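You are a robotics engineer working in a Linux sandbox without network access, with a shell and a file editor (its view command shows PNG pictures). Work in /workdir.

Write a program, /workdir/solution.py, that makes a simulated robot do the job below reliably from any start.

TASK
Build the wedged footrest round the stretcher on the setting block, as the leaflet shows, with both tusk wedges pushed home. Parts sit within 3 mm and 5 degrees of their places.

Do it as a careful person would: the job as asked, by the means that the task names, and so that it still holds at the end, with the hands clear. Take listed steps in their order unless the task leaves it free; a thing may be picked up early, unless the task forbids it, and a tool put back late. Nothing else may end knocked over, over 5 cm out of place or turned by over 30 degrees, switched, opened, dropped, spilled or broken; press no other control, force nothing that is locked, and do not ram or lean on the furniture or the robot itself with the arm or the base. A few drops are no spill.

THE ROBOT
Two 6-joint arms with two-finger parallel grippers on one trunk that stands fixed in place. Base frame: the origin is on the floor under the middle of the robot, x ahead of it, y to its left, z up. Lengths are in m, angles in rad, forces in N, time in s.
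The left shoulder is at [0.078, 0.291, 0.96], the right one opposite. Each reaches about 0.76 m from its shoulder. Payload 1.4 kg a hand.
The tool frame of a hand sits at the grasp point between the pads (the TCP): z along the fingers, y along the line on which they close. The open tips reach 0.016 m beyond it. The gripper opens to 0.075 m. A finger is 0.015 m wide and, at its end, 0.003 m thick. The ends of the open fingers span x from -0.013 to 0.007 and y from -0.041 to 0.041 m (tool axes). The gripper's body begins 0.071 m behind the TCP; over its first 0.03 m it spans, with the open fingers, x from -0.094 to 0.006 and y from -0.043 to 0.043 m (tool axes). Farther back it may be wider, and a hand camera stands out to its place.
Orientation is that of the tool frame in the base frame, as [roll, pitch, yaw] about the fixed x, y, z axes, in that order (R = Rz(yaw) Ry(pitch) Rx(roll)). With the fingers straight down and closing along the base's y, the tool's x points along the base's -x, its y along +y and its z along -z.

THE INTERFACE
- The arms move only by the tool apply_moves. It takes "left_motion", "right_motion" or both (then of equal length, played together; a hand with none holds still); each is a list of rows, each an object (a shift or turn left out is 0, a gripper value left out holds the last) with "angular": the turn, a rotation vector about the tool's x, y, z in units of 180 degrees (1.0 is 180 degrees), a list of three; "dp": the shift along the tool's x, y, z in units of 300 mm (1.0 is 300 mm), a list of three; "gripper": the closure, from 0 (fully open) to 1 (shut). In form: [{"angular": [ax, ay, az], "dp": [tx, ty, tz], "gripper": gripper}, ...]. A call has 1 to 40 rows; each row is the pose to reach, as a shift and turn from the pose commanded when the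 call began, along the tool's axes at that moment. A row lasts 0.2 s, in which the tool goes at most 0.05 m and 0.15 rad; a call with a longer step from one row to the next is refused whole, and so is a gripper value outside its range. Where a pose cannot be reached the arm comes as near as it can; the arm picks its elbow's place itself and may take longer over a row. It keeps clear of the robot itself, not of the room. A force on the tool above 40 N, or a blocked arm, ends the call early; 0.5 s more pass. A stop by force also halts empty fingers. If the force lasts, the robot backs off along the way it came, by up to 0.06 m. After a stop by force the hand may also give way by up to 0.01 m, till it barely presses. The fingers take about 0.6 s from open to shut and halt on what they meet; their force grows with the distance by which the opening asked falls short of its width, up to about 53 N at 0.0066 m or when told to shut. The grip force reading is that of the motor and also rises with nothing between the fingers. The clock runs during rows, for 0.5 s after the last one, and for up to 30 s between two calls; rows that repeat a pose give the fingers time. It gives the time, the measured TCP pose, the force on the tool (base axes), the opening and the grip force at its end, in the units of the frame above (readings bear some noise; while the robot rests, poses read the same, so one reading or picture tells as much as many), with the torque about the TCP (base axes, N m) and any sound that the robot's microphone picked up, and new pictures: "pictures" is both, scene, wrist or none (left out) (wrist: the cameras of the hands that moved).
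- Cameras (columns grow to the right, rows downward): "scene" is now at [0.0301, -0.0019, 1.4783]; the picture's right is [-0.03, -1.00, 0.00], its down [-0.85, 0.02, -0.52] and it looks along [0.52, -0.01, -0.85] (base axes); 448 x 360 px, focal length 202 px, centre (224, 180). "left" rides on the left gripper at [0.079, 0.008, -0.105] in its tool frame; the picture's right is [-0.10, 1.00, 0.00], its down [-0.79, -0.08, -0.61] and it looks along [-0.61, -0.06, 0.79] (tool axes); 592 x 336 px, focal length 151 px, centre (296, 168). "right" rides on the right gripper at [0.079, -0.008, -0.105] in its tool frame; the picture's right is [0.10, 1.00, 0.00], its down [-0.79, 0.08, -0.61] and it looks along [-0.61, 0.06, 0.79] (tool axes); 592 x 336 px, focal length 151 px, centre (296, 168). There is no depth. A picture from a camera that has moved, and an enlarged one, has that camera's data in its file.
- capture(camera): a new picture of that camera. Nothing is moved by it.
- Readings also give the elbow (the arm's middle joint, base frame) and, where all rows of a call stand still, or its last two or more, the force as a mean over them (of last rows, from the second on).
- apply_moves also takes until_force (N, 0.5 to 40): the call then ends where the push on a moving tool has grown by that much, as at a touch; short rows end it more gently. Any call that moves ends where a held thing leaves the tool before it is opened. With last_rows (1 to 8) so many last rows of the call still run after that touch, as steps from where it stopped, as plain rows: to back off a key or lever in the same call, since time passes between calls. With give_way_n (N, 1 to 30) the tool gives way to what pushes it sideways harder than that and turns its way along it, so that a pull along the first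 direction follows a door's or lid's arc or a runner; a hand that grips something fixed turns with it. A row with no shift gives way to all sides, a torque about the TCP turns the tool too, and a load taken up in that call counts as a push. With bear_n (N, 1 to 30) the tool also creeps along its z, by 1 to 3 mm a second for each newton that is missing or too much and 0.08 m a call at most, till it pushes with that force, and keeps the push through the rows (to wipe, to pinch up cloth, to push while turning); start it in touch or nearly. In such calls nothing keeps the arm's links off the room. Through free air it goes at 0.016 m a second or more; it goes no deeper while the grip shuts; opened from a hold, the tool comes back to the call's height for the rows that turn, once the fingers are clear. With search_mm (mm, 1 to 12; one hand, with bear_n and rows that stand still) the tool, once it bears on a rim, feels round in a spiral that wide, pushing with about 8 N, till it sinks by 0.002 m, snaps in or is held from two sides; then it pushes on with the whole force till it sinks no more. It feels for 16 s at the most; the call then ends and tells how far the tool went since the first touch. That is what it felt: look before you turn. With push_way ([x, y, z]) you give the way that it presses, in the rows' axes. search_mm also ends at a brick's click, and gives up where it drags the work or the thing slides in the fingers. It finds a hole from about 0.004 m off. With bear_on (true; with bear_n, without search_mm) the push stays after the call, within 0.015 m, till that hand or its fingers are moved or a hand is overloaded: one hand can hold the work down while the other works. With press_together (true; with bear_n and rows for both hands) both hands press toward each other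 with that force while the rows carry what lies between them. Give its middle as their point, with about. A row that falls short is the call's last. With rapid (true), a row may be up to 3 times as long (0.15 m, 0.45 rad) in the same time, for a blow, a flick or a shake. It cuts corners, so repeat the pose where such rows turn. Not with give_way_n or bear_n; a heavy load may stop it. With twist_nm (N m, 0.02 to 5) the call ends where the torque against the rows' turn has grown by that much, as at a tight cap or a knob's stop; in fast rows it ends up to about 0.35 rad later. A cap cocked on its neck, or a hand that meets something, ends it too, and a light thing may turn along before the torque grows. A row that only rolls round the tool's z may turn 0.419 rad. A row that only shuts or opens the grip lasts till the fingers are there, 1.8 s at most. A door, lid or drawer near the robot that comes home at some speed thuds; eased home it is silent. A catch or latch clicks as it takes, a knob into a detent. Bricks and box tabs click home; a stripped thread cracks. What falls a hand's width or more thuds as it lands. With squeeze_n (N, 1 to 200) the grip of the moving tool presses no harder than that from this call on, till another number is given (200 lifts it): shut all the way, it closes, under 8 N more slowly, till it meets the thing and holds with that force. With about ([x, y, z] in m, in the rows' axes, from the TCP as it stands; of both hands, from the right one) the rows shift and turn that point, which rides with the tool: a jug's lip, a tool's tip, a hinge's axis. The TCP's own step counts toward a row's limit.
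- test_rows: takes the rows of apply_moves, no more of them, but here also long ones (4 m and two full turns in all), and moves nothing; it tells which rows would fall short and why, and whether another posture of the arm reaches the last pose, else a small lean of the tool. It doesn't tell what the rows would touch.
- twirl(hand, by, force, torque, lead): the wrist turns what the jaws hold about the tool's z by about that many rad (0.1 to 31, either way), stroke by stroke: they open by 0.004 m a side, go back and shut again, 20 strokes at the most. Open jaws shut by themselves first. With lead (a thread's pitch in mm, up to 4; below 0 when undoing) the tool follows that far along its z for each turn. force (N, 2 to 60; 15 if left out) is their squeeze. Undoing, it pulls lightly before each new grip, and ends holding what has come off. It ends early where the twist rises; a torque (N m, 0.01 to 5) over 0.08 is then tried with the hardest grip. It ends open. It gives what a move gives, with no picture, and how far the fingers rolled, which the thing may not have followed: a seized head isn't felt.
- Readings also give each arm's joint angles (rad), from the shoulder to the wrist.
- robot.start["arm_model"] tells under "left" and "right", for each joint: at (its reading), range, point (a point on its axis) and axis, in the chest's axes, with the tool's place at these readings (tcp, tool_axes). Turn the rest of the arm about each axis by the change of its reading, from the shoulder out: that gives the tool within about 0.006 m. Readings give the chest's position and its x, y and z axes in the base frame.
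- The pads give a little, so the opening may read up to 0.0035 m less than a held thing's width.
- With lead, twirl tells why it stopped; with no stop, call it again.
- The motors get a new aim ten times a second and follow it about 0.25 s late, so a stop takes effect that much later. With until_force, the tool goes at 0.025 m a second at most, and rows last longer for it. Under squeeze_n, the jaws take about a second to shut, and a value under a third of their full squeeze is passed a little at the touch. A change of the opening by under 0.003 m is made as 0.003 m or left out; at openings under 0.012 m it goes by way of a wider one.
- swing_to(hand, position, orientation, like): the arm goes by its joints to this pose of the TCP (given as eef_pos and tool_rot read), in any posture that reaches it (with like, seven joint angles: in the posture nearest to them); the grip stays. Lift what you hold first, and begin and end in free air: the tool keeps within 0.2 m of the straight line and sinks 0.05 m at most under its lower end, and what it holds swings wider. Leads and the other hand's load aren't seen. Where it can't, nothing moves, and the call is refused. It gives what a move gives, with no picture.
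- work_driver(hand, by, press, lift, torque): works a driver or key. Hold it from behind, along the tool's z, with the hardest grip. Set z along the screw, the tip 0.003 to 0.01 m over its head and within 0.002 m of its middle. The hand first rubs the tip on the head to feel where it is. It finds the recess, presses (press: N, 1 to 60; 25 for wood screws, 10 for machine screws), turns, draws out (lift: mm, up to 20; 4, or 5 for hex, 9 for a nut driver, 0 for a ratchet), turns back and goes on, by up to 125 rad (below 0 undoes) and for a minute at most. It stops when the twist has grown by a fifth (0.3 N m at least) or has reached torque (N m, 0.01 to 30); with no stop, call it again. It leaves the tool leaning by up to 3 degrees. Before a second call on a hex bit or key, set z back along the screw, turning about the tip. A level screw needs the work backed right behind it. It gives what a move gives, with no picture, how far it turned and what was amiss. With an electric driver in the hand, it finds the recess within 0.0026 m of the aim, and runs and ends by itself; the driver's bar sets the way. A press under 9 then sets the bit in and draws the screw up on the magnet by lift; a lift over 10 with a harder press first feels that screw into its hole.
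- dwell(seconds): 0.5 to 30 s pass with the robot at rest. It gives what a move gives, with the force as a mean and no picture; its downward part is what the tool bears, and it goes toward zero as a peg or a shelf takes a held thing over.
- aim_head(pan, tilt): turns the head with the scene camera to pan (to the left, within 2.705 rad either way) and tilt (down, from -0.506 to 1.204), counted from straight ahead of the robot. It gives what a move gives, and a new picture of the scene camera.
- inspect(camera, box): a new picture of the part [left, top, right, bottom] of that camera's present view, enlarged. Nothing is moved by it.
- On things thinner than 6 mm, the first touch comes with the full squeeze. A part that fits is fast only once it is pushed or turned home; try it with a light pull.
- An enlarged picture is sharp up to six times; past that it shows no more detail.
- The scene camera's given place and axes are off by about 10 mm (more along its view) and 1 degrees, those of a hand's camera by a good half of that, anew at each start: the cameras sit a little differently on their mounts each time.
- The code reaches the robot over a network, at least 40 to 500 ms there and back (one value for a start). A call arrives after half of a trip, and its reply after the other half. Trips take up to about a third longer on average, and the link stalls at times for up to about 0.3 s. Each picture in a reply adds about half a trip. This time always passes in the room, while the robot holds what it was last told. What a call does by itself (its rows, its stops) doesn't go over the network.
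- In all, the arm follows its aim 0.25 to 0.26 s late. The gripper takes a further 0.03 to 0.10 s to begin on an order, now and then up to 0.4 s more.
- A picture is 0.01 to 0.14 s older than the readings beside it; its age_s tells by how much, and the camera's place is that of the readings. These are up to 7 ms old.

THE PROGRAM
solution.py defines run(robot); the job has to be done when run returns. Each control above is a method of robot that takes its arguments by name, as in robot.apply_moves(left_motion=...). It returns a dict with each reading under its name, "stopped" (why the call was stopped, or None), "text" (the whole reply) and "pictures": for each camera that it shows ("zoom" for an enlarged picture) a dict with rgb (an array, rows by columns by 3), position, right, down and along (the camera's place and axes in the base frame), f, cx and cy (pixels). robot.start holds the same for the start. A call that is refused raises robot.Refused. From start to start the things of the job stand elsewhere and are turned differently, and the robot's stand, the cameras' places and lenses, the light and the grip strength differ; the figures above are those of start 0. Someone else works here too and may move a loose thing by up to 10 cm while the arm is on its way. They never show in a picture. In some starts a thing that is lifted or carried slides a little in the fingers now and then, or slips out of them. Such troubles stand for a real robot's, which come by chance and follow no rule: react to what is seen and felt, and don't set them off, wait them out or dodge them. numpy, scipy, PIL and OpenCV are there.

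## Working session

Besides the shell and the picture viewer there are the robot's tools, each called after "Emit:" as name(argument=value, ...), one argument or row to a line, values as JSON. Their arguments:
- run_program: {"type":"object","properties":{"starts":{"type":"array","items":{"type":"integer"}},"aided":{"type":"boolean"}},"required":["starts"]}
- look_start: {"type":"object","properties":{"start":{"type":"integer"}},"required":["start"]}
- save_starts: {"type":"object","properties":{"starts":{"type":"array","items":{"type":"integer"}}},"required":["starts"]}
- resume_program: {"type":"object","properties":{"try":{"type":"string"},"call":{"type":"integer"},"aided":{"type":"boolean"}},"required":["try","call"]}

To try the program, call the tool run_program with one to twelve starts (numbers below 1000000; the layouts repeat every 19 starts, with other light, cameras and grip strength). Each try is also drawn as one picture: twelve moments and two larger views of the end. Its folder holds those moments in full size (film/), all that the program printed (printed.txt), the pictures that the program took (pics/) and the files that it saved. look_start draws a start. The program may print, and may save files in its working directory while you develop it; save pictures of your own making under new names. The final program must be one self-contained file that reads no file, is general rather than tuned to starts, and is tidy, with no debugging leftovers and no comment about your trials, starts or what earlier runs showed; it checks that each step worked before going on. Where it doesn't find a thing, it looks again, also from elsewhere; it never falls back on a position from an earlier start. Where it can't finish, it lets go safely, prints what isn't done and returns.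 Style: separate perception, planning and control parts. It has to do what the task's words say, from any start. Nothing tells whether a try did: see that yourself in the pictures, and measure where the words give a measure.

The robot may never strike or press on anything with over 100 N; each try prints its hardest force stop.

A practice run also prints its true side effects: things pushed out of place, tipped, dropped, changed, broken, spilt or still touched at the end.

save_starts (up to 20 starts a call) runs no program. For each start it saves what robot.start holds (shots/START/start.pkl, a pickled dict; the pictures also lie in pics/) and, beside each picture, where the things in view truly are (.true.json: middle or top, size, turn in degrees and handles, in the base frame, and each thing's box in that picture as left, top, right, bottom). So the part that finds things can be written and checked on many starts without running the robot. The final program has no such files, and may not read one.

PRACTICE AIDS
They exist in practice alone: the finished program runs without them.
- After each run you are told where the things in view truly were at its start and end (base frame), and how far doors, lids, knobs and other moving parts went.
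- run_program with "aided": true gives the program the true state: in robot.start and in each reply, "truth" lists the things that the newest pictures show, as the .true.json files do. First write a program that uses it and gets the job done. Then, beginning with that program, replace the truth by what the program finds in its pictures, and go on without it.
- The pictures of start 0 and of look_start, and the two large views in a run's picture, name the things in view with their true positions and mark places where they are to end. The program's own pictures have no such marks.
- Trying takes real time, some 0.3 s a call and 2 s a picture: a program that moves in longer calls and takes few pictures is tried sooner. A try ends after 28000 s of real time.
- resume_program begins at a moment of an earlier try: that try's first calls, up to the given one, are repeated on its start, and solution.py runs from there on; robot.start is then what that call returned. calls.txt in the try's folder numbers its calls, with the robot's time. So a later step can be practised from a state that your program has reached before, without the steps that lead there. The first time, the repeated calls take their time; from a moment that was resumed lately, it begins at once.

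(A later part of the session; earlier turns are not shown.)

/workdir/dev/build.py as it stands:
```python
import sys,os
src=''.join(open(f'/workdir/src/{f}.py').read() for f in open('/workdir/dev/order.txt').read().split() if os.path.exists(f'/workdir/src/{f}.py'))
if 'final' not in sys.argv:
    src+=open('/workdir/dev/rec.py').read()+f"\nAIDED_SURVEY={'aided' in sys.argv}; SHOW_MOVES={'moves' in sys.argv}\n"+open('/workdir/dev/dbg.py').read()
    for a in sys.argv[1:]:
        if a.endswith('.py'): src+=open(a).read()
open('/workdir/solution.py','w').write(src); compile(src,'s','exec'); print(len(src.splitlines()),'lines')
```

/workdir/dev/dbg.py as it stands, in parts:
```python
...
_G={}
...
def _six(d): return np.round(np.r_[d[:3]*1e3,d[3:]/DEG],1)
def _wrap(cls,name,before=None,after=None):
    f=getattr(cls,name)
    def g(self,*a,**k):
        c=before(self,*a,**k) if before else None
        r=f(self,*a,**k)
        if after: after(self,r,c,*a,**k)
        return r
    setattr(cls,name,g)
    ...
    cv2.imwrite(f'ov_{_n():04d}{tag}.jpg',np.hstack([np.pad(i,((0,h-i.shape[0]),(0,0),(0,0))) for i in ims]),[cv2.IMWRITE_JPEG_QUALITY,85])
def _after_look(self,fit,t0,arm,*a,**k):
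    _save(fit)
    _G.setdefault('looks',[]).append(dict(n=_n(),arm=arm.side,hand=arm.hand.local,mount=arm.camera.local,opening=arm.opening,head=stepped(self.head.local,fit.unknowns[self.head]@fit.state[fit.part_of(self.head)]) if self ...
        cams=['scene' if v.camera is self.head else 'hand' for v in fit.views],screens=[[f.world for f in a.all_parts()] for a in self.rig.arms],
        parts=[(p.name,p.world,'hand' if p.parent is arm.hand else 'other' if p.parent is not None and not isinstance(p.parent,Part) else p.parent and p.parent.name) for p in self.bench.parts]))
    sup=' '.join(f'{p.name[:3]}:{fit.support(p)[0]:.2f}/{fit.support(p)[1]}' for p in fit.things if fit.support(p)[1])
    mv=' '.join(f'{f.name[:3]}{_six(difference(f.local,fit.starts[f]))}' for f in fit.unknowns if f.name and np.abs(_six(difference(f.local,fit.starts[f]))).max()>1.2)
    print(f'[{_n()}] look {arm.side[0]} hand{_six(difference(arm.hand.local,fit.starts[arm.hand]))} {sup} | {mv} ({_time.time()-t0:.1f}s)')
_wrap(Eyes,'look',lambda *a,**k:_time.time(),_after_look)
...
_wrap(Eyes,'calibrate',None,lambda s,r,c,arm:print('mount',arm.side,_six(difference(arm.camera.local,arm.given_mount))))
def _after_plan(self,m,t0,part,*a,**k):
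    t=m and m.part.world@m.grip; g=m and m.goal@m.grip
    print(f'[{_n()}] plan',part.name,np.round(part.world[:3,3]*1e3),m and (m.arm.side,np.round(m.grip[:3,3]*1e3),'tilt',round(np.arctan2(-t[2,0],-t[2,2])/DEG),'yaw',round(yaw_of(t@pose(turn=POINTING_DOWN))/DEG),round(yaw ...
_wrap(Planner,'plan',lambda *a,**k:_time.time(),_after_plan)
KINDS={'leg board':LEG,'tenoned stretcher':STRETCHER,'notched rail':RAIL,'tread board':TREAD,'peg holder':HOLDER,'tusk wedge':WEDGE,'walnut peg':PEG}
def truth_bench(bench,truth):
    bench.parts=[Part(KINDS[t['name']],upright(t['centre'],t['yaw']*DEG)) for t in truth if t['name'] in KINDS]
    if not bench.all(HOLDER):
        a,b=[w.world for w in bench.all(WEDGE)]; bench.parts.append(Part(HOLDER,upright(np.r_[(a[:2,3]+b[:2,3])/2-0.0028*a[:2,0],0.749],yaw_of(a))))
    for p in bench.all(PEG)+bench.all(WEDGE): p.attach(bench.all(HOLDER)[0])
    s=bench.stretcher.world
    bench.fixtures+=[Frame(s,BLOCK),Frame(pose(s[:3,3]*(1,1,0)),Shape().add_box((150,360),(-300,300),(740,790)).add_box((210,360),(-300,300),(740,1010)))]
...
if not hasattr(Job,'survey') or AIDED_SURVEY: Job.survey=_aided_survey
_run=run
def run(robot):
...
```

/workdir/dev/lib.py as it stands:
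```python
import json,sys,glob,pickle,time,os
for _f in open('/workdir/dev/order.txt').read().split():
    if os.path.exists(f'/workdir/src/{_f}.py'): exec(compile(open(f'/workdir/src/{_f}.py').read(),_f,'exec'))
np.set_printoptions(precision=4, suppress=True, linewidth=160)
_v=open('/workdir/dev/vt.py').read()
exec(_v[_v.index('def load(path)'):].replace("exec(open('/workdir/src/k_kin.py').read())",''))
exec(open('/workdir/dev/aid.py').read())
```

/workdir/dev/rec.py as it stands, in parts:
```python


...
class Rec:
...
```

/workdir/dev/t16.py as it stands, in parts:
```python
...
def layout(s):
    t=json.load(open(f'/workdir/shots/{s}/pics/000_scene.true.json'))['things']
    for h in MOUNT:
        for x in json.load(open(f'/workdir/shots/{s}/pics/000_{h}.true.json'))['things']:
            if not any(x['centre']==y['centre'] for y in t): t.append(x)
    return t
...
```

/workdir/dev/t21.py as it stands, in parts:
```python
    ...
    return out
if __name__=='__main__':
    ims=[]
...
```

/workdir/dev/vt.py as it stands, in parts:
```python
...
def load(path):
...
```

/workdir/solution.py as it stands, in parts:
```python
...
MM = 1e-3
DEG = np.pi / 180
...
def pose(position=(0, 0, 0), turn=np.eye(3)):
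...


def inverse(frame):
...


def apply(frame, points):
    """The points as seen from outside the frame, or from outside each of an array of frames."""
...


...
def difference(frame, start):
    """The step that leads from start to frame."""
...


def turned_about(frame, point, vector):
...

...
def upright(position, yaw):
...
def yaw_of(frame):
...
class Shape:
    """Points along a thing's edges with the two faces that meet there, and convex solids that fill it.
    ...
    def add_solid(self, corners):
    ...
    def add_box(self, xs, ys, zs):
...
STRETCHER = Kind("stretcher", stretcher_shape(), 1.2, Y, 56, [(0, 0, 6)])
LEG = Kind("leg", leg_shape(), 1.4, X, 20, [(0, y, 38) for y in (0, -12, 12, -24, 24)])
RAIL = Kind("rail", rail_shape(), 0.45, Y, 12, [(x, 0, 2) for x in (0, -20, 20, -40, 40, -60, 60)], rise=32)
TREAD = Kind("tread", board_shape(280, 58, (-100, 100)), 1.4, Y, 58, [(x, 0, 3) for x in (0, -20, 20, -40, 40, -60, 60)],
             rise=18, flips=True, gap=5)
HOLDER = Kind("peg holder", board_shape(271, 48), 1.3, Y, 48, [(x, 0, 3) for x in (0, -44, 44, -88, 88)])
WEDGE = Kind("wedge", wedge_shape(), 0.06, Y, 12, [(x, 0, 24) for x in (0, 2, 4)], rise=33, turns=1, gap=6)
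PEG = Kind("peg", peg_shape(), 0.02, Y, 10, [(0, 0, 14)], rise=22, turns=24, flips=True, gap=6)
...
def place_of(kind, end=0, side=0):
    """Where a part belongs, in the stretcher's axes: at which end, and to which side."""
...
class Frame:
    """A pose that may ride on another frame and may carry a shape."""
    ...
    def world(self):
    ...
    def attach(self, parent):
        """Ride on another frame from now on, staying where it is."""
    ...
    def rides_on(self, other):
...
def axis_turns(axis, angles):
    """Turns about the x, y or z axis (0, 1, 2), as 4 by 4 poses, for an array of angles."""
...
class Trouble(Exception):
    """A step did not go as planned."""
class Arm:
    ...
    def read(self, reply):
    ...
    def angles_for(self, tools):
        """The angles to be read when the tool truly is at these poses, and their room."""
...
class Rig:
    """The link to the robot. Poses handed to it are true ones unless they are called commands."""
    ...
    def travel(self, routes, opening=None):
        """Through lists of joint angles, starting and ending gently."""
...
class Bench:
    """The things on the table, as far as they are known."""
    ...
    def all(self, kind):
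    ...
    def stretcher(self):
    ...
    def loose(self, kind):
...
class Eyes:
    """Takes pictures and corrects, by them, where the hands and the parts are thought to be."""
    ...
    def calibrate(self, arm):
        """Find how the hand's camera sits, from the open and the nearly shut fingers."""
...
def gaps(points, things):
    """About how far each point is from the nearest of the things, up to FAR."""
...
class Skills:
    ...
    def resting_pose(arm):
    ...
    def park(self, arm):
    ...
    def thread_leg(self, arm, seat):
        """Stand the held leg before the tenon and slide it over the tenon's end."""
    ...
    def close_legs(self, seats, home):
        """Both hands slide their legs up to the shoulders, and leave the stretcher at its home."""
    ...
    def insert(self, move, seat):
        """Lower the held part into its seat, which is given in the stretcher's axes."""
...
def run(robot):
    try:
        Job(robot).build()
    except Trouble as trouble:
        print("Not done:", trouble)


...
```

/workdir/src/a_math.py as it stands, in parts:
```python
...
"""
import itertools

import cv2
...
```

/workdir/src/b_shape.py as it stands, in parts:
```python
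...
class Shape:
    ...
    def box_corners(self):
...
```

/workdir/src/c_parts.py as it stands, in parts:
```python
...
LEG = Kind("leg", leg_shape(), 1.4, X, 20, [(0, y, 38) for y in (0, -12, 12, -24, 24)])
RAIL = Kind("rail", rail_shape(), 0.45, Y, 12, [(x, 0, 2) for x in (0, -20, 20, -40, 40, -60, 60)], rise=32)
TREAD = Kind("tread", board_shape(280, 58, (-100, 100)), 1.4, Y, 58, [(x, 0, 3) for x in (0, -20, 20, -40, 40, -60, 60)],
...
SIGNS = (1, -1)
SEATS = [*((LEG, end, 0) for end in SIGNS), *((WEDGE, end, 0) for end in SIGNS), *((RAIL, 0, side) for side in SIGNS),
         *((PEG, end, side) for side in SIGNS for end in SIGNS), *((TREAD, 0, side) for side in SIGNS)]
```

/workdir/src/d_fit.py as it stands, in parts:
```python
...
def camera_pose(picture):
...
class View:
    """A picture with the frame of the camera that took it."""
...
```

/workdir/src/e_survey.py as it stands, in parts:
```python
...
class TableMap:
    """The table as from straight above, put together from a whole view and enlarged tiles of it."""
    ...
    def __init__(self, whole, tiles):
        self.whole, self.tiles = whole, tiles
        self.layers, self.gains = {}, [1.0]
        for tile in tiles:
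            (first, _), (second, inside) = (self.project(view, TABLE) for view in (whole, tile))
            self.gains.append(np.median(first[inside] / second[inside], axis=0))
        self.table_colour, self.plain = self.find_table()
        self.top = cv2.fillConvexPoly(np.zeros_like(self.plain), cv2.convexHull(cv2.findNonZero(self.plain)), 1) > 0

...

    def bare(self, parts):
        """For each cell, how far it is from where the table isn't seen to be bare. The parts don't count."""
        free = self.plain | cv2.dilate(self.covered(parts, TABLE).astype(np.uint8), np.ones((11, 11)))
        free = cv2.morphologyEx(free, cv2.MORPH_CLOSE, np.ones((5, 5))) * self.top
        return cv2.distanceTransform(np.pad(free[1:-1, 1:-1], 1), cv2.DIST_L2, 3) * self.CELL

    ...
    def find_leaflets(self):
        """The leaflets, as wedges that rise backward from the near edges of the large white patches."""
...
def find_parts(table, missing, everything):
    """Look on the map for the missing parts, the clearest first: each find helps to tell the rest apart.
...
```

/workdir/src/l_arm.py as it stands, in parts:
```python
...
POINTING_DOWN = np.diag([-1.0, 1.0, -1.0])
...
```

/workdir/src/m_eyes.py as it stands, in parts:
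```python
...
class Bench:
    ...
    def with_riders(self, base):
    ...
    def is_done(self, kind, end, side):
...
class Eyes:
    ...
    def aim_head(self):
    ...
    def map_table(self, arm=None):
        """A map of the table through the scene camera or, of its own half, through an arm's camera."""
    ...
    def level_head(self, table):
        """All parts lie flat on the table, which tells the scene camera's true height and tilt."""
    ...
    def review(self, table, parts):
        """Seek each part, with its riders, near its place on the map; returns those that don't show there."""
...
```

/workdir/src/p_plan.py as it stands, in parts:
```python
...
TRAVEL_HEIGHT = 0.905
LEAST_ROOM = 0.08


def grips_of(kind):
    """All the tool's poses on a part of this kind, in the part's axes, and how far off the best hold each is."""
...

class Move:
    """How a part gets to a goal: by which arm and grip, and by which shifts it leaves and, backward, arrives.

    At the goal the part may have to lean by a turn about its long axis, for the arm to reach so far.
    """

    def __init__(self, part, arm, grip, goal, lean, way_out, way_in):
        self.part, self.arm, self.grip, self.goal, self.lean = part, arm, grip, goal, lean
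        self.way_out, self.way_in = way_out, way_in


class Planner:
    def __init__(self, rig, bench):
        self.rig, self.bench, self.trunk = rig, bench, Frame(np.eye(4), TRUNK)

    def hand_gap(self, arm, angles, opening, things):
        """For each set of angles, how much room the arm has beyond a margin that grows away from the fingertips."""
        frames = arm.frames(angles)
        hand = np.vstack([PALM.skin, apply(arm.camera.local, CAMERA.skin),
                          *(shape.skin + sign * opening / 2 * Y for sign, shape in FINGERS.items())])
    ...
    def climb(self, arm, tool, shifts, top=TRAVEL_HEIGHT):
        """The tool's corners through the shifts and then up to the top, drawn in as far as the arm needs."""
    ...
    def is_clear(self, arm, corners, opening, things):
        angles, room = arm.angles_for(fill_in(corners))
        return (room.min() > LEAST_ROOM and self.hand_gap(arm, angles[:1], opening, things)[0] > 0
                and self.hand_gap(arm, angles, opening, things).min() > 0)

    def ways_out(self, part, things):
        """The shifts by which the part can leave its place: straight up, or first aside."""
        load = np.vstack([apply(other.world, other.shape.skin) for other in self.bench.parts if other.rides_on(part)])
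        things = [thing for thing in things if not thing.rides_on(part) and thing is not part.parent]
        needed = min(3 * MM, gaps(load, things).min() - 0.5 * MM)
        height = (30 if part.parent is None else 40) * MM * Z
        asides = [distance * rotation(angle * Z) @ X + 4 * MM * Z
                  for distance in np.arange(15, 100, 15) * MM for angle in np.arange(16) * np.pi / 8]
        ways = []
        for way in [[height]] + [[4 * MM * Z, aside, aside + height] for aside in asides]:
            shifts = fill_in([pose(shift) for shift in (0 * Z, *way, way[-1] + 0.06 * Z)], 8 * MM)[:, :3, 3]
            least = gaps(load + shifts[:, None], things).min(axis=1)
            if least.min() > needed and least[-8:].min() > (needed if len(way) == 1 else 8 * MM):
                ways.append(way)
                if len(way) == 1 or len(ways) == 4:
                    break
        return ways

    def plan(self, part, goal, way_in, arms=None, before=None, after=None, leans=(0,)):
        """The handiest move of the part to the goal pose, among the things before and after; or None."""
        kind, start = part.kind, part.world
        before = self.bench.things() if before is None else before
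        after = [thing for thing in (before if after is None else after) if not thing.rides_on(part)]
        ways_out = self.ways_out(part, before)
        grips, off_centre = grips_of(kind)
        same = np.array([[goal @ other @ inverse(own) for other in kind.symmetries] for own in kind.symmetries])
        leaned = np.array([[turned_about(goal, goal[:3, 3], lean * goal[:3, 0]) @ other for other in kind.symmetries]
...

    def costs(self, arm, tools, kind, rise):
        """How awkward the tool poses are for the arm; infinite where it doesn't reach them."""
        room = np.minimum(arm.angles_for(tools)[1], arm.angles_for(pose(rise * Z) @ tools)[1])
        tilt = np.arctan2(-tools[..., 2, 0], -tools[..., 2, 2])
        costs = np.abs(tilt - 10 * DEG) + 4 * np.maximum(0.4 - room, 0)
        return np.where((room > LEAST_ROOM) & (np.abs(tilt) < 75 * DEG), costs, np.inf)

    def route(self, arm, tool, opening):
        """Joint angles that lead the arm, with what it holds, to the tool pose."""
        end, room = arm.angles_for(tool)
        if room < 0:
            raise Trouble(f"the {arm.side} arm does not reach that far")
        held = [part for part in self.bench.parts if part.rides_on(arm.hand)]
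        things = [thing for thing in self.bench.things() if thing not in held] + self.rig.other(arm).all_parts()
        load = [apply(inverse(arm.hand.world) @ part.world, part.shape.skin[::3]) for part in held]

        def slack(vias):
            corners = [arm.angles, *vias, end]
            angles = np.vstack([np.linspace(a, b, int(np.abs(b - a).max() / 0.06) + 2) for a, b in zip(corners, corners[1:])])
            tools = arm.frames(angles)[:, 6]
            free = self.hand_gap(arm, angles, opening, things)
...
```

```bash
cd /workdir && python3 - <<'E'
p='src/p_plan.py'; s=open(p).read()
a=s.index("    def plan(self, part"); b=s.index("    def costs(self")
s=s[:a]+'''    def plan(self, part, goal, way_in, arms=None, things=None, leans=(0,)):
        """The handiest move of the part to the goal pose among the things, or None."""
        kind, start = part.kind, part.world
        things = self.bench.things() if things is None else things
        others = [thing for thing in things if not thing.rides_on(part)]
        grips, off_centre = grips_of(kind)
        leaned = np.array([[turned_about(goal, goal[:3, 3], lean * goal[:3, 0]) @ other for other in kind.symmetries]
                           for lean in leans])
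        options = []
        for arm in arms or self.rig.arms:
            takes = start @ kind.symmetries @ grips[:, None]
            gives = leaned.reshape(-1, 4, 4) @ grips[:, None]
            take_costs = self.costs(arm, takes, 30 * MM)
            give_costs = self.costs(arm, gives, way_in[-1][2]) + np.repeat(np.abs(leans), len(kind.symmetries)) * 25
            totals = take_costs.min(axis=1) + give_costs.min(axis=1) + off_centre * 25
            options += [(totals[index], arm, grips[index], takes[index], take_costs[index], gives[index], give_costs[index])
                        for index in np.flatnonzero(np.isfinite(totals))]
        ways_out = self.ways_out(part, things) if options else []

        def ranked(costs):
            return [index for index in np.argsort(costs)[:14] if np.isfinite(costs[index]) and ways_out]

        for _, arm, grip, takes, take_costs, gives, give_costs in sorted(options, key=lambda option: option[0]):
            give = next((index for index in ranked(give_costs)
                         if self.is_clear(arm, self.climb(arm, gives[index], way_in), kind.width, others)
                         and self.is_clear(arm, self.climb(arm, gives[index], [20 * MM * Z]), kind.width + 6 * MM, others)),
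                        None)
            for take in ranked(take_costs) if give is not None else ():
                if not self.is_clear(arm, self.climb(arm, takes[take], [30 * MM * Z]), kind.opening, things):
                    continue
                for way_out in ways_out:
                    if self.is_clear(arm, self.climb(arm, takes[take], way_out), kind.width, others):
                        lean, other = divmod(give, len(kind.symmetries))
                        return Move(part, arm, kind.symmetries[take] @ grip,
                                    goal @ kind.symmetries[other] @ inverse(kind.symmetries[take]),
                                    leans[lean] * goal[:3, 0], way_out, way_in)
        return None

    def plan_fitting(self, part, end, side, things=None):
        """The move that brings a part to its seat or, if it is a leg, before its tenon."""
        kind, goal = part.kind, self.bench.stretcher.world @ place_of(part.kind, end, side)
        if kind is LEG:
            outward = LEG_RUN * goal[:3, 0]
            return self.plan(part, goal, [outward, outward + 30 * MM * Z], [self.rig.arms[end > 0]], things)
        leans = np.array([0, 2, 4, 6, 9]) * DEG if kind in (RAIL, TREAD) else (0,)
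        return self.plan(part, goal, [(kind.rise + 12 * MM) * Z], things=things, leans=leans)

    def to_come(self, kinds):
        """The parts of these kinds as they will stand in the footrest."""
        return [Frame(place_of(*seat), seat[0].shape, self.bench.stretcher) for seat in SEATS if seat[0] in kinds]

    def site(self):
        """The room that the legs need to slide on."""
        return [Frame(place_of(LEG, end), LEG_WAY, self.bench.stretcher) for end in SIGNS]

    def stays_handy(self, part):
        """Whether the part, or what it holds, can still be taken when the footrest has grown beside it."""
        things = [thing for thing in self.bench.things() if thing not in self.bench.loose(LEG)]
        if part.kind is not HOLDER:
            return self.plan(part, part.world, [30 * MM * Z], things=things + self.to_come((LEG, WEDGE, RAIL, TREAD))) is not None
        before = {WEDGE: things + self.to_come([LEG]), PEG: things + self.to_come((LEG, WEDGE, RAIL))}
        return all(any(self.plan_fitting(rider, end, side, before[kind]) for kind, end, side in SEATS if kind is rider.kind)
                   for rider in self.bench.parts if rider.parent is part)

    def in_the_way(self, part):
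        return gaps(apply(part.world, part.shape.skin), self.site()).min() < 7 * MM

    def free_spots(self, part):
        """Poses on the bare table, clear of all things and of the site, the nearest first.

        The peg holder is no part of the footrest, so it gets only as far as a nudge.
        """
        start, nudge = part.world, part.kind is HOLDER
        reach, pitch, turns = (38 * MM, 6 * MM, np.arange(-20, 21, 4)) if nudge else (0.6, 25 * MM, np.arange(-90, 90, 15))
        shifts = np.arange(-(reach // pitch), reach // pitch + 1) * pitch
        steps = np.array([step for step in itertools.product(shifts, shifts, turns * DEG) if np.hypot(*step[:2]) < reach])
        steps = steps[np.argsort(np.hypot(steps[:, 0], steps[:, 1]) + 0.06 * np.abs(steps[:, 2]))]
        spots = axis_turns(2, steps[:, 2]) @ pose(turn=start[:3, :3])
        spots[:, :3, 3] = np.c_[start[:2, 3] + steps[:, :2], np.full(len(steps), start[2, 3])]
        outline = np.unique(np.round(part.shape.skin * (1, 1, 0) / (10 * MM)), axis=0, return_index=True)[1]
        points = apply(spots, part.shape.skin[outline])
        table = self.bench.table
        cells = np.clip(np.round(table.cells(points)).astype(int), 0, (len(table.YS) - 1, len(table.XS) - 1))
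        on_table = table.bare[cells[..., 1], cells[..., 0]].min(axis=1) > (0 if nudge else 15 * MM)
        spots, points = spots[on_table | nudge], points[on_table | nudge]
        others = [thing for thing in self.bench.things() if not thing.rides_on(part)] + self.site()
        others += [] if nudge else self.to_come([TREAD])
        clear = gaps(points, others).min(axis=1) if len(spots) else np.zeros(0)
        for least in (12 * MM, 8 * MM, 4 * MM) if nudge else (30 * MM, 15 * MM):
            yield from spots[clear > least][:12 if nudge else 600]

    def plan_shift(self, part, good):
        """A move of the part to a free spot, for which good() holds when the part lies there."""
        start = part.local
        for spot in self.free_spots(part):
            part.local = spot
            suits = good()
            part.local = start
            move = suits and self.plan(part, spot, [30 * MM * Z])
            if move:
                return move
        return None

'''+s[b:]
s=s.replace("def costs(self, arm, tools, kind, rise)","def costs(self, arm, tools, rise)")
s=s.replace("LEAST_ROOM = 0.08\n","LEAST_ROOM = 0.08\nLEG_RUN = 60 * MM\nLEG_WAY = Shape(grain=50).add_box((-10, 74), (-68, 68), (-70, 60))\n")
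s=s.replace("for other in self.bench.parts if other.rides_on(part)])","for other in self.bench.with_riders(part)])")
s=s.replace("held = [part for part in self.bench.parts if part.rides_on(arm.hand)]","held = self.bench.with_riders(arm.hand)")
open(p,'w').write(s)
p='src/e_survey.py'; s=open(p).read()
s=s.replace("    def bare(self, parts):\n","    def mark_bare(self, parts):\n").replace("        return cv2.distanceTransform(","        self.bare = cv2.distanceTransform(")
s=s.replace("        self.layers, self.gains = {}, [1.0]\n","        self.layers, self.gains, self.bare = {}, [1.0], None\n")
open(p,'w').write(s)
E
cat > src/s_job.py <<'E'


# ======================================================================================
# Planning: the steps of the leaflet
# ======================================================================================

class Job:
    TRIES = 5

    def __init__(self, robot):
        self.rig, self.bench = Rig(robot), Bench()
        self.eyes, self.planner = Eyes(self.rig, self.bench), Planner(self.rig, self.bench)
        self.skills = Skills(self.rig, self.bench, self.eyes, self.planner)

    def prepare(self):
        bench = self.bench
        for arm in self.rig.arms:
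            self.eyes.calibrate(arm)
        self.rig.travel({arm: [arm.angles_for(self.skills.resting_pose(arm))[0]] for arm in self.rig.arms})
        self.eyes.aim_head()
        bench.table = self.eyes.map_table()
        bench.leaflets = bench.table.find_leaflets()
        self.seek([part for part in bench.parts if part.parent is None])
        self.eyes.level_head(bench.table)
        if bench.stretcher.world[0, 1] < 0:
            bench.stretcher.local = bench.stretcher.local @ STRETCHER.symmetries[1]
        bench.block.local = bench.stretcher.world
        bench.table.mark_bare(bench.parts)

    def seek(self, missing):
        missing = find_parts(self.bench.table, missing, self.bench.things())
        if missing:
            raise Trouble(f"the {missing[0].name} is not to be seen")

    def take_stock(self):
        """With both hands out of the way, see where everything is now."""
        bench = self.bench
        for arm in self.rig.arms:
            self.skills.retire(arm)
        bench.table = self.eyes.map_table()
        self.seek(self.eyes.review(bench.table, [part for part in bench.parts if part.parent is None]))
        bench.table.mark_bare(bench.parts)

    def shift(self, part, good):
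        """Put a part down elsewhere, so that good() holds. Tells whether there was such a spot."""
        move = self.planner.plan_shift(part, good)
        if move:
            self.skills.pick(move)
            self.skills.put_down(move.arm, move.goal)
        return move is not None

    def clear_site(self):
        planner = self.planner
        for part in (*self.bench.loose(RAIL), *self.bench.loose(TREAD), self.bench.holder):
            if planner.in_the_way(part) or not planner.stays_handy(part):
                if not self.shift(part, lambda: planner.stays_handy(part)) and planner.in_the_way(part):
                    if not self.shift(part, lambda: True):
                        raise Trouble(f"the {part.name} can't be got out of the way")

    def choose(self, kind, end, side):
        """The move of the nearest loose part to this seat. If no arm can take one there, one is first brought nearer."""
        goal = self.bench.stretcher.world @ place_of(kind, end, side)
        parts = sorted(self.bench.loose(kind), key=lambda part: np.linalg.norm(part.world[:3, 3] - goal[:3, 3]))
        for part in parts:
            move = self.planner.plan_fitting(part, end, side)
            if move:
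                return move
        for part in parts:
            if part.parent is None and self.shift(part, lambda: self.planner.plan_fitting(part, end, side)):
                move = self.planner.plan_fitting(part, end, side)
                if move:
                    return move
        raise Trouble(f"there is no way to bring a {kind.name} to its place")

    def fit_legs(self):
        self.clear_site()
        seats = {}
        for arm in self.rig.arms:
            move = self.choose(LEG, -arm.sign, 0)
            seats[arm] = inverse(self.bench.stretcher.world) @ move.goal
            self.skills.pick(move)
            self.skills.thread_leg(arm, seats[arm])
        self.skills.close_legs(seats)

    def fit(self, kind, end, side):
        if kind is LEG:
            self.fit_legs()
        else:
            move = self.choose(kind, end, side)
            seat = inverse(self.bench.stretcher.world) @ move.goal
            self.skills.pick(move)
            self.skills.insert(move, seat)
        if not self.bench.is_done(kind, end, side):
            raise Trouble(f"a {kind.name} does not sit in its place")

    def build(self):
        self.prepare()
        self.carry_on()

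    def carry_on(self):
        for seat in SEATS:
            for attempt in range(self.TRIES):
                try:
                    if attempt:
                        self.take_stock()
                    if not self.bench.is_done(*seat):
                        self.fit(*seat)
                    break
                except Trouble as trouble:
                    print("Trouble:", trouble)
            else:
                raise Trouble("giving up")
        for arm in self.rig.arms:
            self.skills.park(arm)


def run(robot):
    try:
        Job(robot).build()
    except Trouble as trouble:
        print("Not done:", trouble)
E
sed -n '/^KINDS/,/^def _aided/p' dev/dbg.py | head -3 >/dev/null
cat > dev/t17.py <<'E'
import json,pickle,time,sys
exec(open('/workdir/solution.py').read())
def layout(s):
    t=json.load(open(f'/workdir/shots/{s}/pics/000_scene.true.json'))['things']
    for h in ('left','right'):
        for x in json.load(open(f'/workdir/shots/{s}/pics/000_{h}.true.json'))['things']:
            if not any(x['centre']==y['centre'] for y in t): t.append(x)
    return t
class Fake:
    def __init__(s,st): s.start=st; s.log=[0]
class FakeTable(TableMap):
    def __init__(s,st):
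        P=s.points(0)-st[:3,3]; ok=(P[...,0]>-0.27)&(P[...,0]<0.3)&(P[...,1]>-0.52)&(P[...,1]<0.47)
        s.bare=cv2.distanceTransform(ok.astype(np.uint8),cv2.DIST_L2,3)*s.CELL
def make(s):
    _G['rec']=F=Fake(pickle.load(open(f'/workdir/shots/{s}/start.pkl','rb'))); J=Job(F); b=J.bench; T=layout(s); used=[]
    P=lambda t:upright(t['centre'],t['yaw']*DEG)
    for p in b.parts:
        if p.parent is None:
            c=[t for t in T if KINDS.get(t['name']) is p.kind and t not in used]
            if c: p.local=P(c[0]); used.append(c[0])
            else:
                a,c=[P(t) for t in T if t['name']=='tusk wedge']; p.local=upright(np.r_[(a[:2,3]+c[:2,3])/2-0.0028*a[:2,0],0.749],yaw_of(a))
    st=b.block.local=b.stretcher.world; b.table=FakeTable(st)
    b.leaflets=[Frame(upright((st[0,3]+0.16,st[1,3],0.74),0),Shape(grain=100).add_solid([(x,y,z) for x,z in ((0,0),(95,275),(200,275),(200,0)) for y in (-250,250)]))]
    def put(arm,goal): m=J.m; print('   SHIFT',m.part.name,arm.side,_six(difference(goal,m.part.world))[[0,1,5]]); m.part.local=goal
    def pick(m): J.m=m
    J.skills.pick=pick; J.skills.put_down=put
    return J
if __name__=='__main__':
  _G['quiet']=True
  for s in map(int,sys.argv[1:]):
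    J=make(s); b=J.bench; st=b.stretcher; t0=time.time(); out=[]
    try:
        J.clear_site(); t1=time.time()-t0
        for seat in [SEATS[1],SEATS[0]]+SEATS[2:]:
            m=J.choose(*seat); t=m.part.world@m.grip; m.part.parent=None; m.part.local=m.goal; m.part.attach(st)
            out.append(f"{seat[0].name[0]}{m.arm.side[0].upper()}{np.arctan2(-t[2,0],-t[2,2])/DEG:.0f}"+(f'/L{np.linalg.norm(m.lean)/DEG:.0f}' if m.lean.any() else '')+('*' if len(m.way_out)>1 else ''))
    except Trouble as e: out.append(str(e))
    print('layout',s,' '.join(out),f'{t1:.0f}s {time.time()-t0:.0f}s')
E
python3 - <<'E'
p='/workdir/dev/dbg.py'; s=open(p).read()
a=s.index("def truth_bench"); b=s.index("_run=run")
s=s[:a]+s[b:]
s=s.replace("    t=m and m.part.world@m.grip;","    if _G.get('quiet') or not m: return\n    t=m and m.part.world@m.grip;").replace("_wrap(Planner,'plan',","_wrap(Job,'choose',").replace("def _after_plan(self,m,t0,part,*a,**k):","def _after_plan(self,m,t0,*a,**k):\n    part=m.part")
s=s.replace("def _after_look(self,fit,t0,arm,*a,**k):\n","def _after_look(self,lost,t0,arm,*a,**k):\n    fit=self.last\n").replace("| {mv} (","| {mv} {'LOST '+str([p.name for p in lost]) if lost else ''} (")
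open(p,'w').write(s)
E
python3 dev/build.py && (python3 dev/t17.py 0 1 2 3 4 5 6 7 8 9 > /tmp/a.txt 2>&1 & python3 dev/t17.py 10 11 12 13 14 15 16 17 18 > /tmp/b.txt 2>&1; wait; cat /tmp/a.txt /tmp/b.txt)
```

```text
1884 lines
Still running in the background as job /tmp/bash_jobs.1000/ff86345f576c (pid 3683).
```

```bash
cd /workdir && kill -- -$(cat /tmp/bash_jobs.1000/ff86345f576c/pid); cat /tmp/a.txt /tmp/b.txt; wc -l src/*.py | tail -14; (timeout 200 python3 -u dev/t17.py 0 1 2 3 4 5 > /tmp/a.txt 2>&1 & timeout 200 python3 -u dev/t17.py 11 12 13 14 15 10 > /tmp/b.txt 2>&1; wait; cat /tmp/a.txt /tmp/b.txt)
```

```text
layout 0 lL20 lR30 wR-20 wL-10 rR50/L6 rR30 pR30 pL30 pR20 pL20 tL50/L4 tL40 0s 1s
layout 1 lL10 lR10 wR50 wL-0 rR40 rR20 pR20 pL10 pR10 pL10 tL20 tL10 0s 1s
   SHIFT peg holder right [ -6.   0. -12.]
layout 2 lL10 lR10 wL-0 wL-20 rL30 rR20 pL30 pL30 pL10 pL30 tL10 tL10 2s 3s
layout 3 the rail can't be got out of the way 2s 36s
   SHIFT peg holder left [0. 0. 4.]
layout 4 lL10 there is no way to bring a leg to its place 0s 292s
layout 5 lL10 lR10 wR50 wL-0 rR40 rR20 pR20 pL10 pR10 pL10 tL20 tL10 0s 1s
   SHIFT peg holder left [-12.   0.  20.]
layout 6 lL10 lR10 wR50 wL-20 rR20 rR10 pR-0 pL10 pR-0 pL10 tL30 tL20 2s 3s
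layout 7 the tread can't be got out of the way 2s 10s
layout 8 lL10 lR10 wR50 wL-0 rR40 there is no way to bring a rail to its place 32s 76s
   SHIFT peg holder left [-6.  0. -8.]
layout 9 lL20 lR10 wR-0 there is no way to bring a wedge to its place 1s 1s
   96 src/a_math.py
   90 src/b_shape.py
   23 src/c_hand.py
   97 src/c_parts.py
   37 src/c_parts0.py
  306 src/d_fit.py
  150 src/e_survey.py
   89 src/k_kin.py
  224 src/l_arm.py
  173 src/m_eyes.py
  235 src/p_plan.py
  207 src/r_skill.py
  121 src/s_job.py
 1848 total
layout 0 lL20 lR30 wR-20 wL-10 rR50/L6 rR30 pR30 pL30 pR20 pL20 tL50/L4 tL40 0s 1s
layout 1 lL10 lR10 wR50 wL-0 rR40 rR20 pR20 pL10 pR10 pL10 tL20 tL10 0s 1s
   SHIFT peg holder right [ -6.   0. -12.]
layout 2 lL10 lR10 wL-0 wL-20 rL30 rR20 pL30 pL30 pL10 pL30 tL10 tL10 1s 2s
layout 3 the rail can't be got out of the way 1s 34s
   SHIFT peg holder left [0. 0. 4.]
layout 11 lL10 lR20 wR50 wL-0 rR50 rR30 pR30 pL20 pR20 pL10 tL40 tL20 0s 1s
   SHIFT rail right [-25. -50. -15.]
   SHIFT leg right [-125.  -25.  -60.]
layout 12 lL60 there is no way to bring a leg to its place 2s 169s
   SHIFT peg holder left [  0.   0. -12.]
layout 13 lL10 lR20 wR50 wL-0 rR50 rR30 pR30 pL20 pR20 pL10 tL40 tL20 0s 1s
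   SHIFT rail left [-25.   0.   0.]
layout 14 lL30 lR20 wR50 wL-10 rR50/L6 rR30 pR30 pL40 pR20 pL30 tR50/L2 tL40 1s 2s
layout 15 lL10 lR10 wR-10 wL-10 rR30 rR10 pR10 pL20 pR10 pL10 tL40 tL20 0s 1s
   SHIFT peg holder left [-6.  0. 20.]
layout 10 lL10 lR10 wR50 wL-0 rR30 rR10 pR20 pL30 pR10 pL10 tL30 tL20 1s 1s
```

```bash
cd /workdir && python3 - <<'E'
exec(open('/workdir/dev/t16.py').read().split('if __name__')[0])
for s in range(19):
    t=layout(s); S=[x for x in t if x['name']=='tenoned stretcher'][0]['centre']
    print(s,[(round((x['centre'][0]-S[0])*1e3),round((x['centre'][1]-S[1])*1e3),x['yaw'],x['size']) for x in t if x['name']=='leaflet'],end='; ')
E
cat > dev/t24.py <<'E'
exec(open('/workdir/dev/t17.py').read().split("if __name__")[0])
def why(J,part,things=None):
    P=J.planner; kind=part.kind; things=things or J.bench.things(); grips,off=grips_of(kind); others=[t for t in things if not t.rides_on(part)]
    W=P.ways_out(part,things); print(part.name,np.round(part.world[:3,3]*1e3),'ways',[np.round(w[-1]*1e3) for w in W])
    for arm in J.rig.arms:
        takes=(part.world@kind.symmetries@grips[:,None]).reshape(-1,4,4); c=P.costs(arm,takes,0.03); ok=np.flatnonzero(np.isfinite(c))
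        a=[i for i in ok if P.is_clear(arm,P.climb(arm,takes[i],[30*MM*Z]),kind.opening,things)]
        b=[i for i in a if any(P.is_clear(arm,P.climb(arm,takes[i],w),kind.width,others) for w in W)]
        room=arm.angles_for(takes)[1]
        print('  ',arm.side,'reach',len(ok),'best room',round(room.max(),2),'clear',len(a),'out',len(b),[(round(np.arctan2(-takes[i][2,0],-takes[i][2,2])/DEG),round(yaw_of(takes[i]@pose(turn=POINTING_DOWN))/DEG)) for i in b[:8]])
if __name__=='__main__':
  for s,k,i in ((3,RAIL,1),(7,TREAD,1),(8,RAIL,1),(12,LEG,0),(12,LEG,1),(4,LEG,1)):
    J=make(s); J.bench.leaflets=[]; print(s,end=' '); why(J,J.bench.loose(k)[i])
E
python3 dev/t24.py | sed 's/array//g'
```

```text
0 []; 1 [(238, -139, -99.0, [0.42, 0.193, 0.265])]; 2 []; 3 []; 4 []; 5 []; 6 [(260, -2, -75.0, [0.42, 0.193, 0.265])]; 7 []; 8 []; 9 [(286, -78, -85.0, [0.42, 0.193, 0.265])]; 10 []; 11 []; 12 []; 13 []; 14 []; 15 []; 16 []; 17 []; 18 [(245, -217, -89.0, [0.42, 0.193, 0.265])]; 3 rail [ 609. -158.  756.] ways [([ 0.,  0., 30.])]
   left reach 5 best room 0.41 clear 0 out 0 []
   right reach 0 best room -0.18 clear 0 out 0 []
7 tread [528. 112. 749.] ways []
   left reach 51 best room 0.93 clear 3 out 0 []
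   right reach 27 best room 0.69 clear 0 out 0 []
8 rail [ 626. -427.  756.] ways [([ 0.,  0., 30.])]
   left reach 0 best room -1.48 clear 0 out 0 []
   right reach 0 best room -0.2 clear 0 out 0 []
12 leg [654. 176. 800.] ways [([ 0.,  0., 30.])]
   left reach 22 best room 0.83 clear 19 out 19 [(40, 4), (50, 4), (60, 4), (30, 4), (40, 4), (50, 4), (60, 4), (70, 4)]
   right reach 0 best room 0.04 clear 0 out 0 []
12 leg [ 555. -235.  800.] ways [([ 0.,  0., 30.])]
   left reach 0 best room -1.79 clear 0 out 0 []
   right reach 34 best room 0.92 clear 31 out 31 [(10, 38), (20, 38), (30, 38), (40, 38), (50, 38), (60, 38), (10, 38), (20, 38)]
4 leg [ 605. -113.  800.] ways [([ 0.,  0., 30.])]
   left reach 0 best room -0.17 clear 0 out 0 []
   right reach 26 best room 0.85 clear 23 out 23 [(30, 29), (40, 29), (50, 29), (60, 29), (30, 29), (40, 29), (50, 29), (60, 29)]
```

```bash
cd /workdir && python3 - <<'E'
p='src/p_plan.py'; s=open(p).read()
a=s.index("class Move:"); b=s.index("class Planner:")
s=s[:a]+'''class Move:
    """How a part gets to a goal: by which arm and grip, and by which shifts it leaves its place.

    For the arm to reach so far, the hand may have to lean about the part's long axis: then take differs
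    from grip (both are in the part's axes), or the part arrives turned by lean.
    """

    def __init__(self, part, arm, take, grip, way_out, goal, lean):
        self.part, self.arm, self.take, self.grip = part, arm, take, grip
        self.way_out, self.goal, self.lean = way_out, goal, lean


'''+s[b:]
a=s.index("    def plan(self, part"); b=s.index("    def plan_fitting(")
s=s[:a]+'''    def plan(self, part, goal, way_in, arms=None, things=None, leans=(0,)):
        """The handiest move of the part to the goal pose among the things, or None."""
        kind, start, count = part.kind, part.world, len(part.kind.symmetries)
        things = self.bench.things() if things is None else things
        others = [thing for thing in things if not thing.rides_on(part)]
        grips, off_centre = grips_of(kind)
        take_leans = TAKE_LEANS if kind in (RAIL, TREAD) else (0,)
        options = []
        for arm in arms or self.rig.arms:
            takes, take_costs = self.stances(arm, start, kind, grips, take_leans, 30 * MM)
            gives, give_costs = self.stances(arm, goal, kind, grips, leans, way_in[-1][2])
            totals = take_costs.min(axis=1) + give_costs.min(axis=1) + off_centre * 25
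            options += [(totals[index], arm, grips[index], takes[index], take_costs[index], gives[index], give_costs[index])
                        for index in np.flatnonzero(np.isfinite(totals))]
        ways_out = self.ways_out(part, things) if options else []

        def handy(arm, tools, costs, opening, obstacles):
            ranked = np.argsort(costs)[:min(14, np.isfinite(costs).sum())]
            return ranked[self.hand_gap(arm, arm.angles_for(tools[ranked])[0], opening, obstacles) > 0]

        best, least = None, np.inf
        for total, arm, grip, takes, take_costs, gives, give_costs in sorted(options, key=lambda option: option[0]):
            if total > least - 0.05 or not ways_out:
                break
            take_options = handy(arm, takes, take_costs, kind.opening, things)
            give = next((index for index in (handy(arm, gives, give_costs, kind.width + 6 * MM, others) if len(take_options) else ())
                         if self.is_clear(arm, self.climb(arm, gives[index], way_in), kind.width, others)
                         and self.is_clear(arm, self.climb(arm, gives[index], [20 * MM * Z]), kind.width + 6 * MM, others)),
                        None)
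            take, way_out = next(((index, way) for index in (() if give is None else take_options)
                                  if self.is_clear(arm, self.climb(arm, takes[index], [30 * MM * Z]), kind.opening, things)
                                  for way in ways_out
                                  if self.is_clear(arm, self.climb(arm, takes[index], way), kind.width, others)), (None, None))
            cost = np.inf if take is None else total + take_costs[take] - take_costs.min() + give_costs[give] - give_costs.min()
            if cost < least:
                own, other = kind.symmetries[take % count], kind.symmetries[give % count]
                best, least = Move(part, arm, inverse(start) @ takes[take], own @ grip, way_out,
                                   goal @ other @ inverse(own), leans[give // count] * goal[:3, 0]), cost
        return best

    def stances(self, arm, place, kind, grips, leans, rise):
        """For each grip, the tool's poses on a part at this place, and how awkward each is for the arm."""
        places = [turned_about(place, place[:3, 3], lean * place[:3, 0]) @ kind.symmetries for lean in leans]
        tools = np.concatenate(places) @ grips[:, None]
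        room = np.minimum(arm.angles_for(tools)[1], arm.angles_for(pose(rise * Z) @ tools)[1])
        tilt = np.arctan2(-tools[..., 2, 0], -tools[..., 2, 2])
        costs = np.abs(tilt - 10 * DEG) + 4 * np.maximum(0.4 - room, 0) + 25 * np.repeat(np.abs(leans), len(kind.symmetries))
        return tools, np.where((room > LEAST_ROOM) & (np.abs(tilt) < 75 * DEG), costs, np.inf)

'''+s[b:]
a=s.index("    def costs(self"); b=s.index("    def route(self")
s=s[:a]+s[b:]
s=s.replace("LEG_RUN = 60 * MM\n","TAKE_LEANS = np.array([0, 6, -6, 12, -12, 18, -18, 24, -24]) * DEG\nLEG_RUN = 60 * MM\n")
s=s.replace("np.arange(15, 100, 15) * MM","np.arange(15, 230, 15) * MM")
s=s.replace("""        return (room.min() > LEAST_ROOM and self.hand_gap(arm, angles[:1], opening, things)[0] > 0
                and self.hand_gap(arm, angles, opening, things).min() > 0)""","""        return room.min() > LEAST_ROOM and self.hand_gap(arm, angles, opening, things).min() > 0""")
a=s.index("    def stays_handy("); b=s.index("    def in_the_way(")
s=s[:a]+'''    def can_serve(self, parts, seats, things=None):
        """Whether the parts can be shared out so that one can be brought to each seat."""
        possible = functools.cache(lambda part, seat: self.plan_fitting(part, *seat[1:], things) is not None)
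        return any(all(map(possible, order, seats)) for order in itertools.permutations(parts))

    def can_take(self, part, things=None):
        leans = TAKE_LEANS if part.kind in (RAIL, TREAD) else (0,)
        return self.plan(part, part.world, self.ways_out(part, things or self.bench.things())[:1] and [1 * MM * Z] or [Z], things=things, leans=leans) is not None

    def stays_handy(self, part):
        """Whether the part, or what it holds, can still be taken when the footrest has grown beside it."""
        things = [thing for thing in self.bench.things() if thing not in self.bench.loose(LEG)]
        if part.kind is not HOLDER:
            return self.can_take(part, things + self.to_come((LEG, WEDGE, RAIL, TREAD)))
        return all(self.can_serve([rider for rider in self.bench.loose(kind) if rider.parent is part],
                                  [seat for seat in SEATS if seat[0] is kind and not self.bench.is_done(*seat)],
                                  things + self.to_come(earlier))
                   for kind, earlier in ((WEDGE, [LEG]), (PEG, [LEG, WEDGE, RAIL])))

'''+s[b:]
s=s.replace("""        return self.plan(part, part.world, self.ways_out(part, things or self.bench.things())[:1] and [1 * MM * Z] or [Z], things=things, leans=leans) is not None""","""        return self.plan(part, part.world, [30 * MM * Z], things=things, leans=leans) is not None""")
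a=s.index("    def plan_shift("); b=s.index("    def route(self")
s=s[:a]+'''    def plan_shift(self, part, good):
        """A move of the part to a free spot, for which good() holds when the part lies there."""
        start, tried = part.local, []
        apart = 4 * MM if part.kind is HOLDER else 45 * MM
        for spot in self.free_spots(part) if self.can_take(part) else ():
            ends = apply(spot, part.shape.box_corners())
            if any(np.abs(ends - other).max() < apart for other in tried):
                continue
            tried.append(ends)
            part.local = spot
            suits = good()
            part.local = start
            move = suits and self.plan(part, spot, [30 * MM * Z])
            if move or len(tried) > 150:
                return move or None
        return None

'''+s[b:]
s=s.replace("yield from spots[clear > least][:12 if nudge else 600]","yield from spots[clear > least][:20 if nudge else None]")
open(p,'w').write(s)
p='src/a_math.py'; s=open(p).read(); s=s.replace("import itertools\n","import functools\nimport itertools\n"); open(p,'w').write(s)
p='src/c_parts.py'; s=open(p).read(); s=s.replace("[(x, 0, 2) for x in (0, -20, 20, -40, 40, -60, 60)]","[(x, 0, 2) for x in (0, -20, 20, -40, 40, -60, 60, -78, 78)]"); open(p,'w').write(s)
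p='src/s_job.py'; s=open(p).read()
s=s.replace("""        for part in parts:
            move = self.planner.plan_fitting(part, end, side)
            if move:
                return move
        for part in parts:
            if part.parent is None""","""        later = [seat for seat in SEATS[SEATS.index((kind, end, side)) + 1:] if seat[0] is kind and not self.bench.is_done(*seat)]
        moves = [move for move in (self.planner.plan_fitting(part, end, side) for part in parts) if move]
        for move in moves:
            if self.planner.can_serve([part for part in parts if part is not move.part], later):
                return move
        if moves:
            return moves[0]
        for part in parts:
            if part.parent is None""")
open(p,'w').write(s)
p='dev/t17.py'; s=open(p).read()
s=s.replace("    def put(arm","""    b.leaflets=[]
    if s<10:
        L=pickle.load(open(f'/workdir/runs/014_start{s+19}/log.pkl','rb')); D=lambda p:dict(p,rgb=cv2.imdecode(p['rgb'],1)); w=D(L[6]['r']['pictures']['scene']); h=Frame(camera_pose(w))
        b.table=TableMap(View(w,h),[View(D(l['r']['pictures']['zoom']),h) for l in L[7:15]]); b.leaflets=b.table.find_leaflets(); b.table.mark_bare(b.parts)
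    def put(arm""").replace("print('   SHIFT',m.part.name,arm.side,","print('   SHIFT',m.part.name,arm.side,'lean',round(np.linalg.norm(difference(m.take,m.grip)[3:])/DEG),np.round(m.way_out[-1]*1e3),")
s=s.replace("+('*' if","+(f'/T{np.linalg.norm(difference(m.take,m.grip)[3:])/DEG:.0f}' if np.abs(m.take-m.grip).max()>0.01 else '')+('*' if")
open(p,'w').write(s)
E
python3 dev/build.py; (timeout 400 python3 -u dev/t17.py 0 1 2 5 6 9 8 7 4 3 > /tmp/a.txt 2>&1 & timeout 400 python3 -u dev/t17.py 10 11 12 13 14 15 16 17 18 > /tmp/b.txt 2>&1; wait; cat /tmp/a.txt /tmp/b.txt)
```

```text
1908 lines
layout 0 lL20 lR30 wR-20 wL-10 rR50/L6 rR30 pR30 pL30 pR20 pL20 tL50/L4 tL40 1s 2s
layout 1 lL10 lR10 wR50 wL-0 rR40 rR20 pR20 pL10 pR10 pL10 tL20 tL10 1s 2s
   SHIFT peg holder right lean 0 [ 0.  0. 30.] [ -6.   0. -12.]
layout 2 lL10 lR10 wL-0 wL-20 rL30 rR20 pL30 pL30 pL10 pL-10 tL10 tL10 1s 4s
layout 5 lL10 lR10 wR50 wL-0 rR40 rR20 pR20 pL10 pR10 pL10 tL20 tL10 1s 3s
   SHIFT peg holder left lean 0 [ 0.  0. 30.] [-12.   0.  20.]
layout 6 lL10 lR10 wR50 wL-20 rR20 rR10 pR-0 pL10 pR-0 pL10 tL30 tL20 2s 4s
   SHIFT peg holder left lean 0 [ 0.  0. 30.] [  0.   0. -12.]
layout 9 lL20 lR10 wR-0 there is no way to bring a wedge to its place 9s 9s
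layout 8 lL10 lR10 wR50 wL-0 rR40 rR20/T12 pR20 pL20 pR10 pL10 tL40 tL30 1s 2s
layout 7 the tread can't be got out of the way 1s 4s
   SHIFT peg holder left lean 0 [ 0.  0. 30.] [0. 0. 4.]
layout 4 lL10 lR30 wR50 wL-0 rL50 rR40 pR30 pL30 pR20 pL10 tL40 tL20 1s 2s
layout 3 the rail can't be got out of the way 1s 1s
   SHIFT peg holder left lean 0 [ 0.  0. 30.] [-6.  0. 20.]
layout 10 lL10 lR10 wR50 wL-0 rR30 rR10 pR20 pL30 pR10 pL10 tL30 tL20 1s 3s
layout 11 lL10 lR20 wR50 wL-0 rR50 rR30 pR30 pL20 pR20 pL10 tL40 tL20 1s 2s
layout 12 lL40 lR20 wR50 wL-20 rL50/L9/T12 rR40 pR30 pL30 pR20 pL20 tL50/L4 tL40 3s 4s
   SHIFT peg holder left lean 0 [ 0.  0. 30.] [  0.   0. -12.]
layout 13 lL10 lR20 wR50 wL-0 rR50 rR30 pR30 pL20 pR20 pL10 tL40 tL20 1s 3s
layout 14 lL30 lR20 wR50 wL-10 rR40/L9 rR30 pR30 pL40 pR20 pL30 tR50/L2 tL40 5s 7s
layout 15 lL10 lR10 wR-10 wL-10 rR30 rR10 pR10 pL20 pR10 pL10 tL40 tL20 1s 2s
   SHIFT rail right lean 6 [-120.    0.   34.] [ 125. -100.    0.]
layout 16 lL20 lR10 there is no way to bring a wedge to its place 10s 10s
layout 17 lL20 lR40 wR50 wL-0 rL50/L6/T18 rR50 pL40 pL30 pL30 pL10 tL50/L2 tL30 1s 2s
layout 18 lL10 lR10 wR-0 wL-0 rR20 rR10 pL30 pL10 pL20 pL20 tL20 tL10 1s 4s
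```

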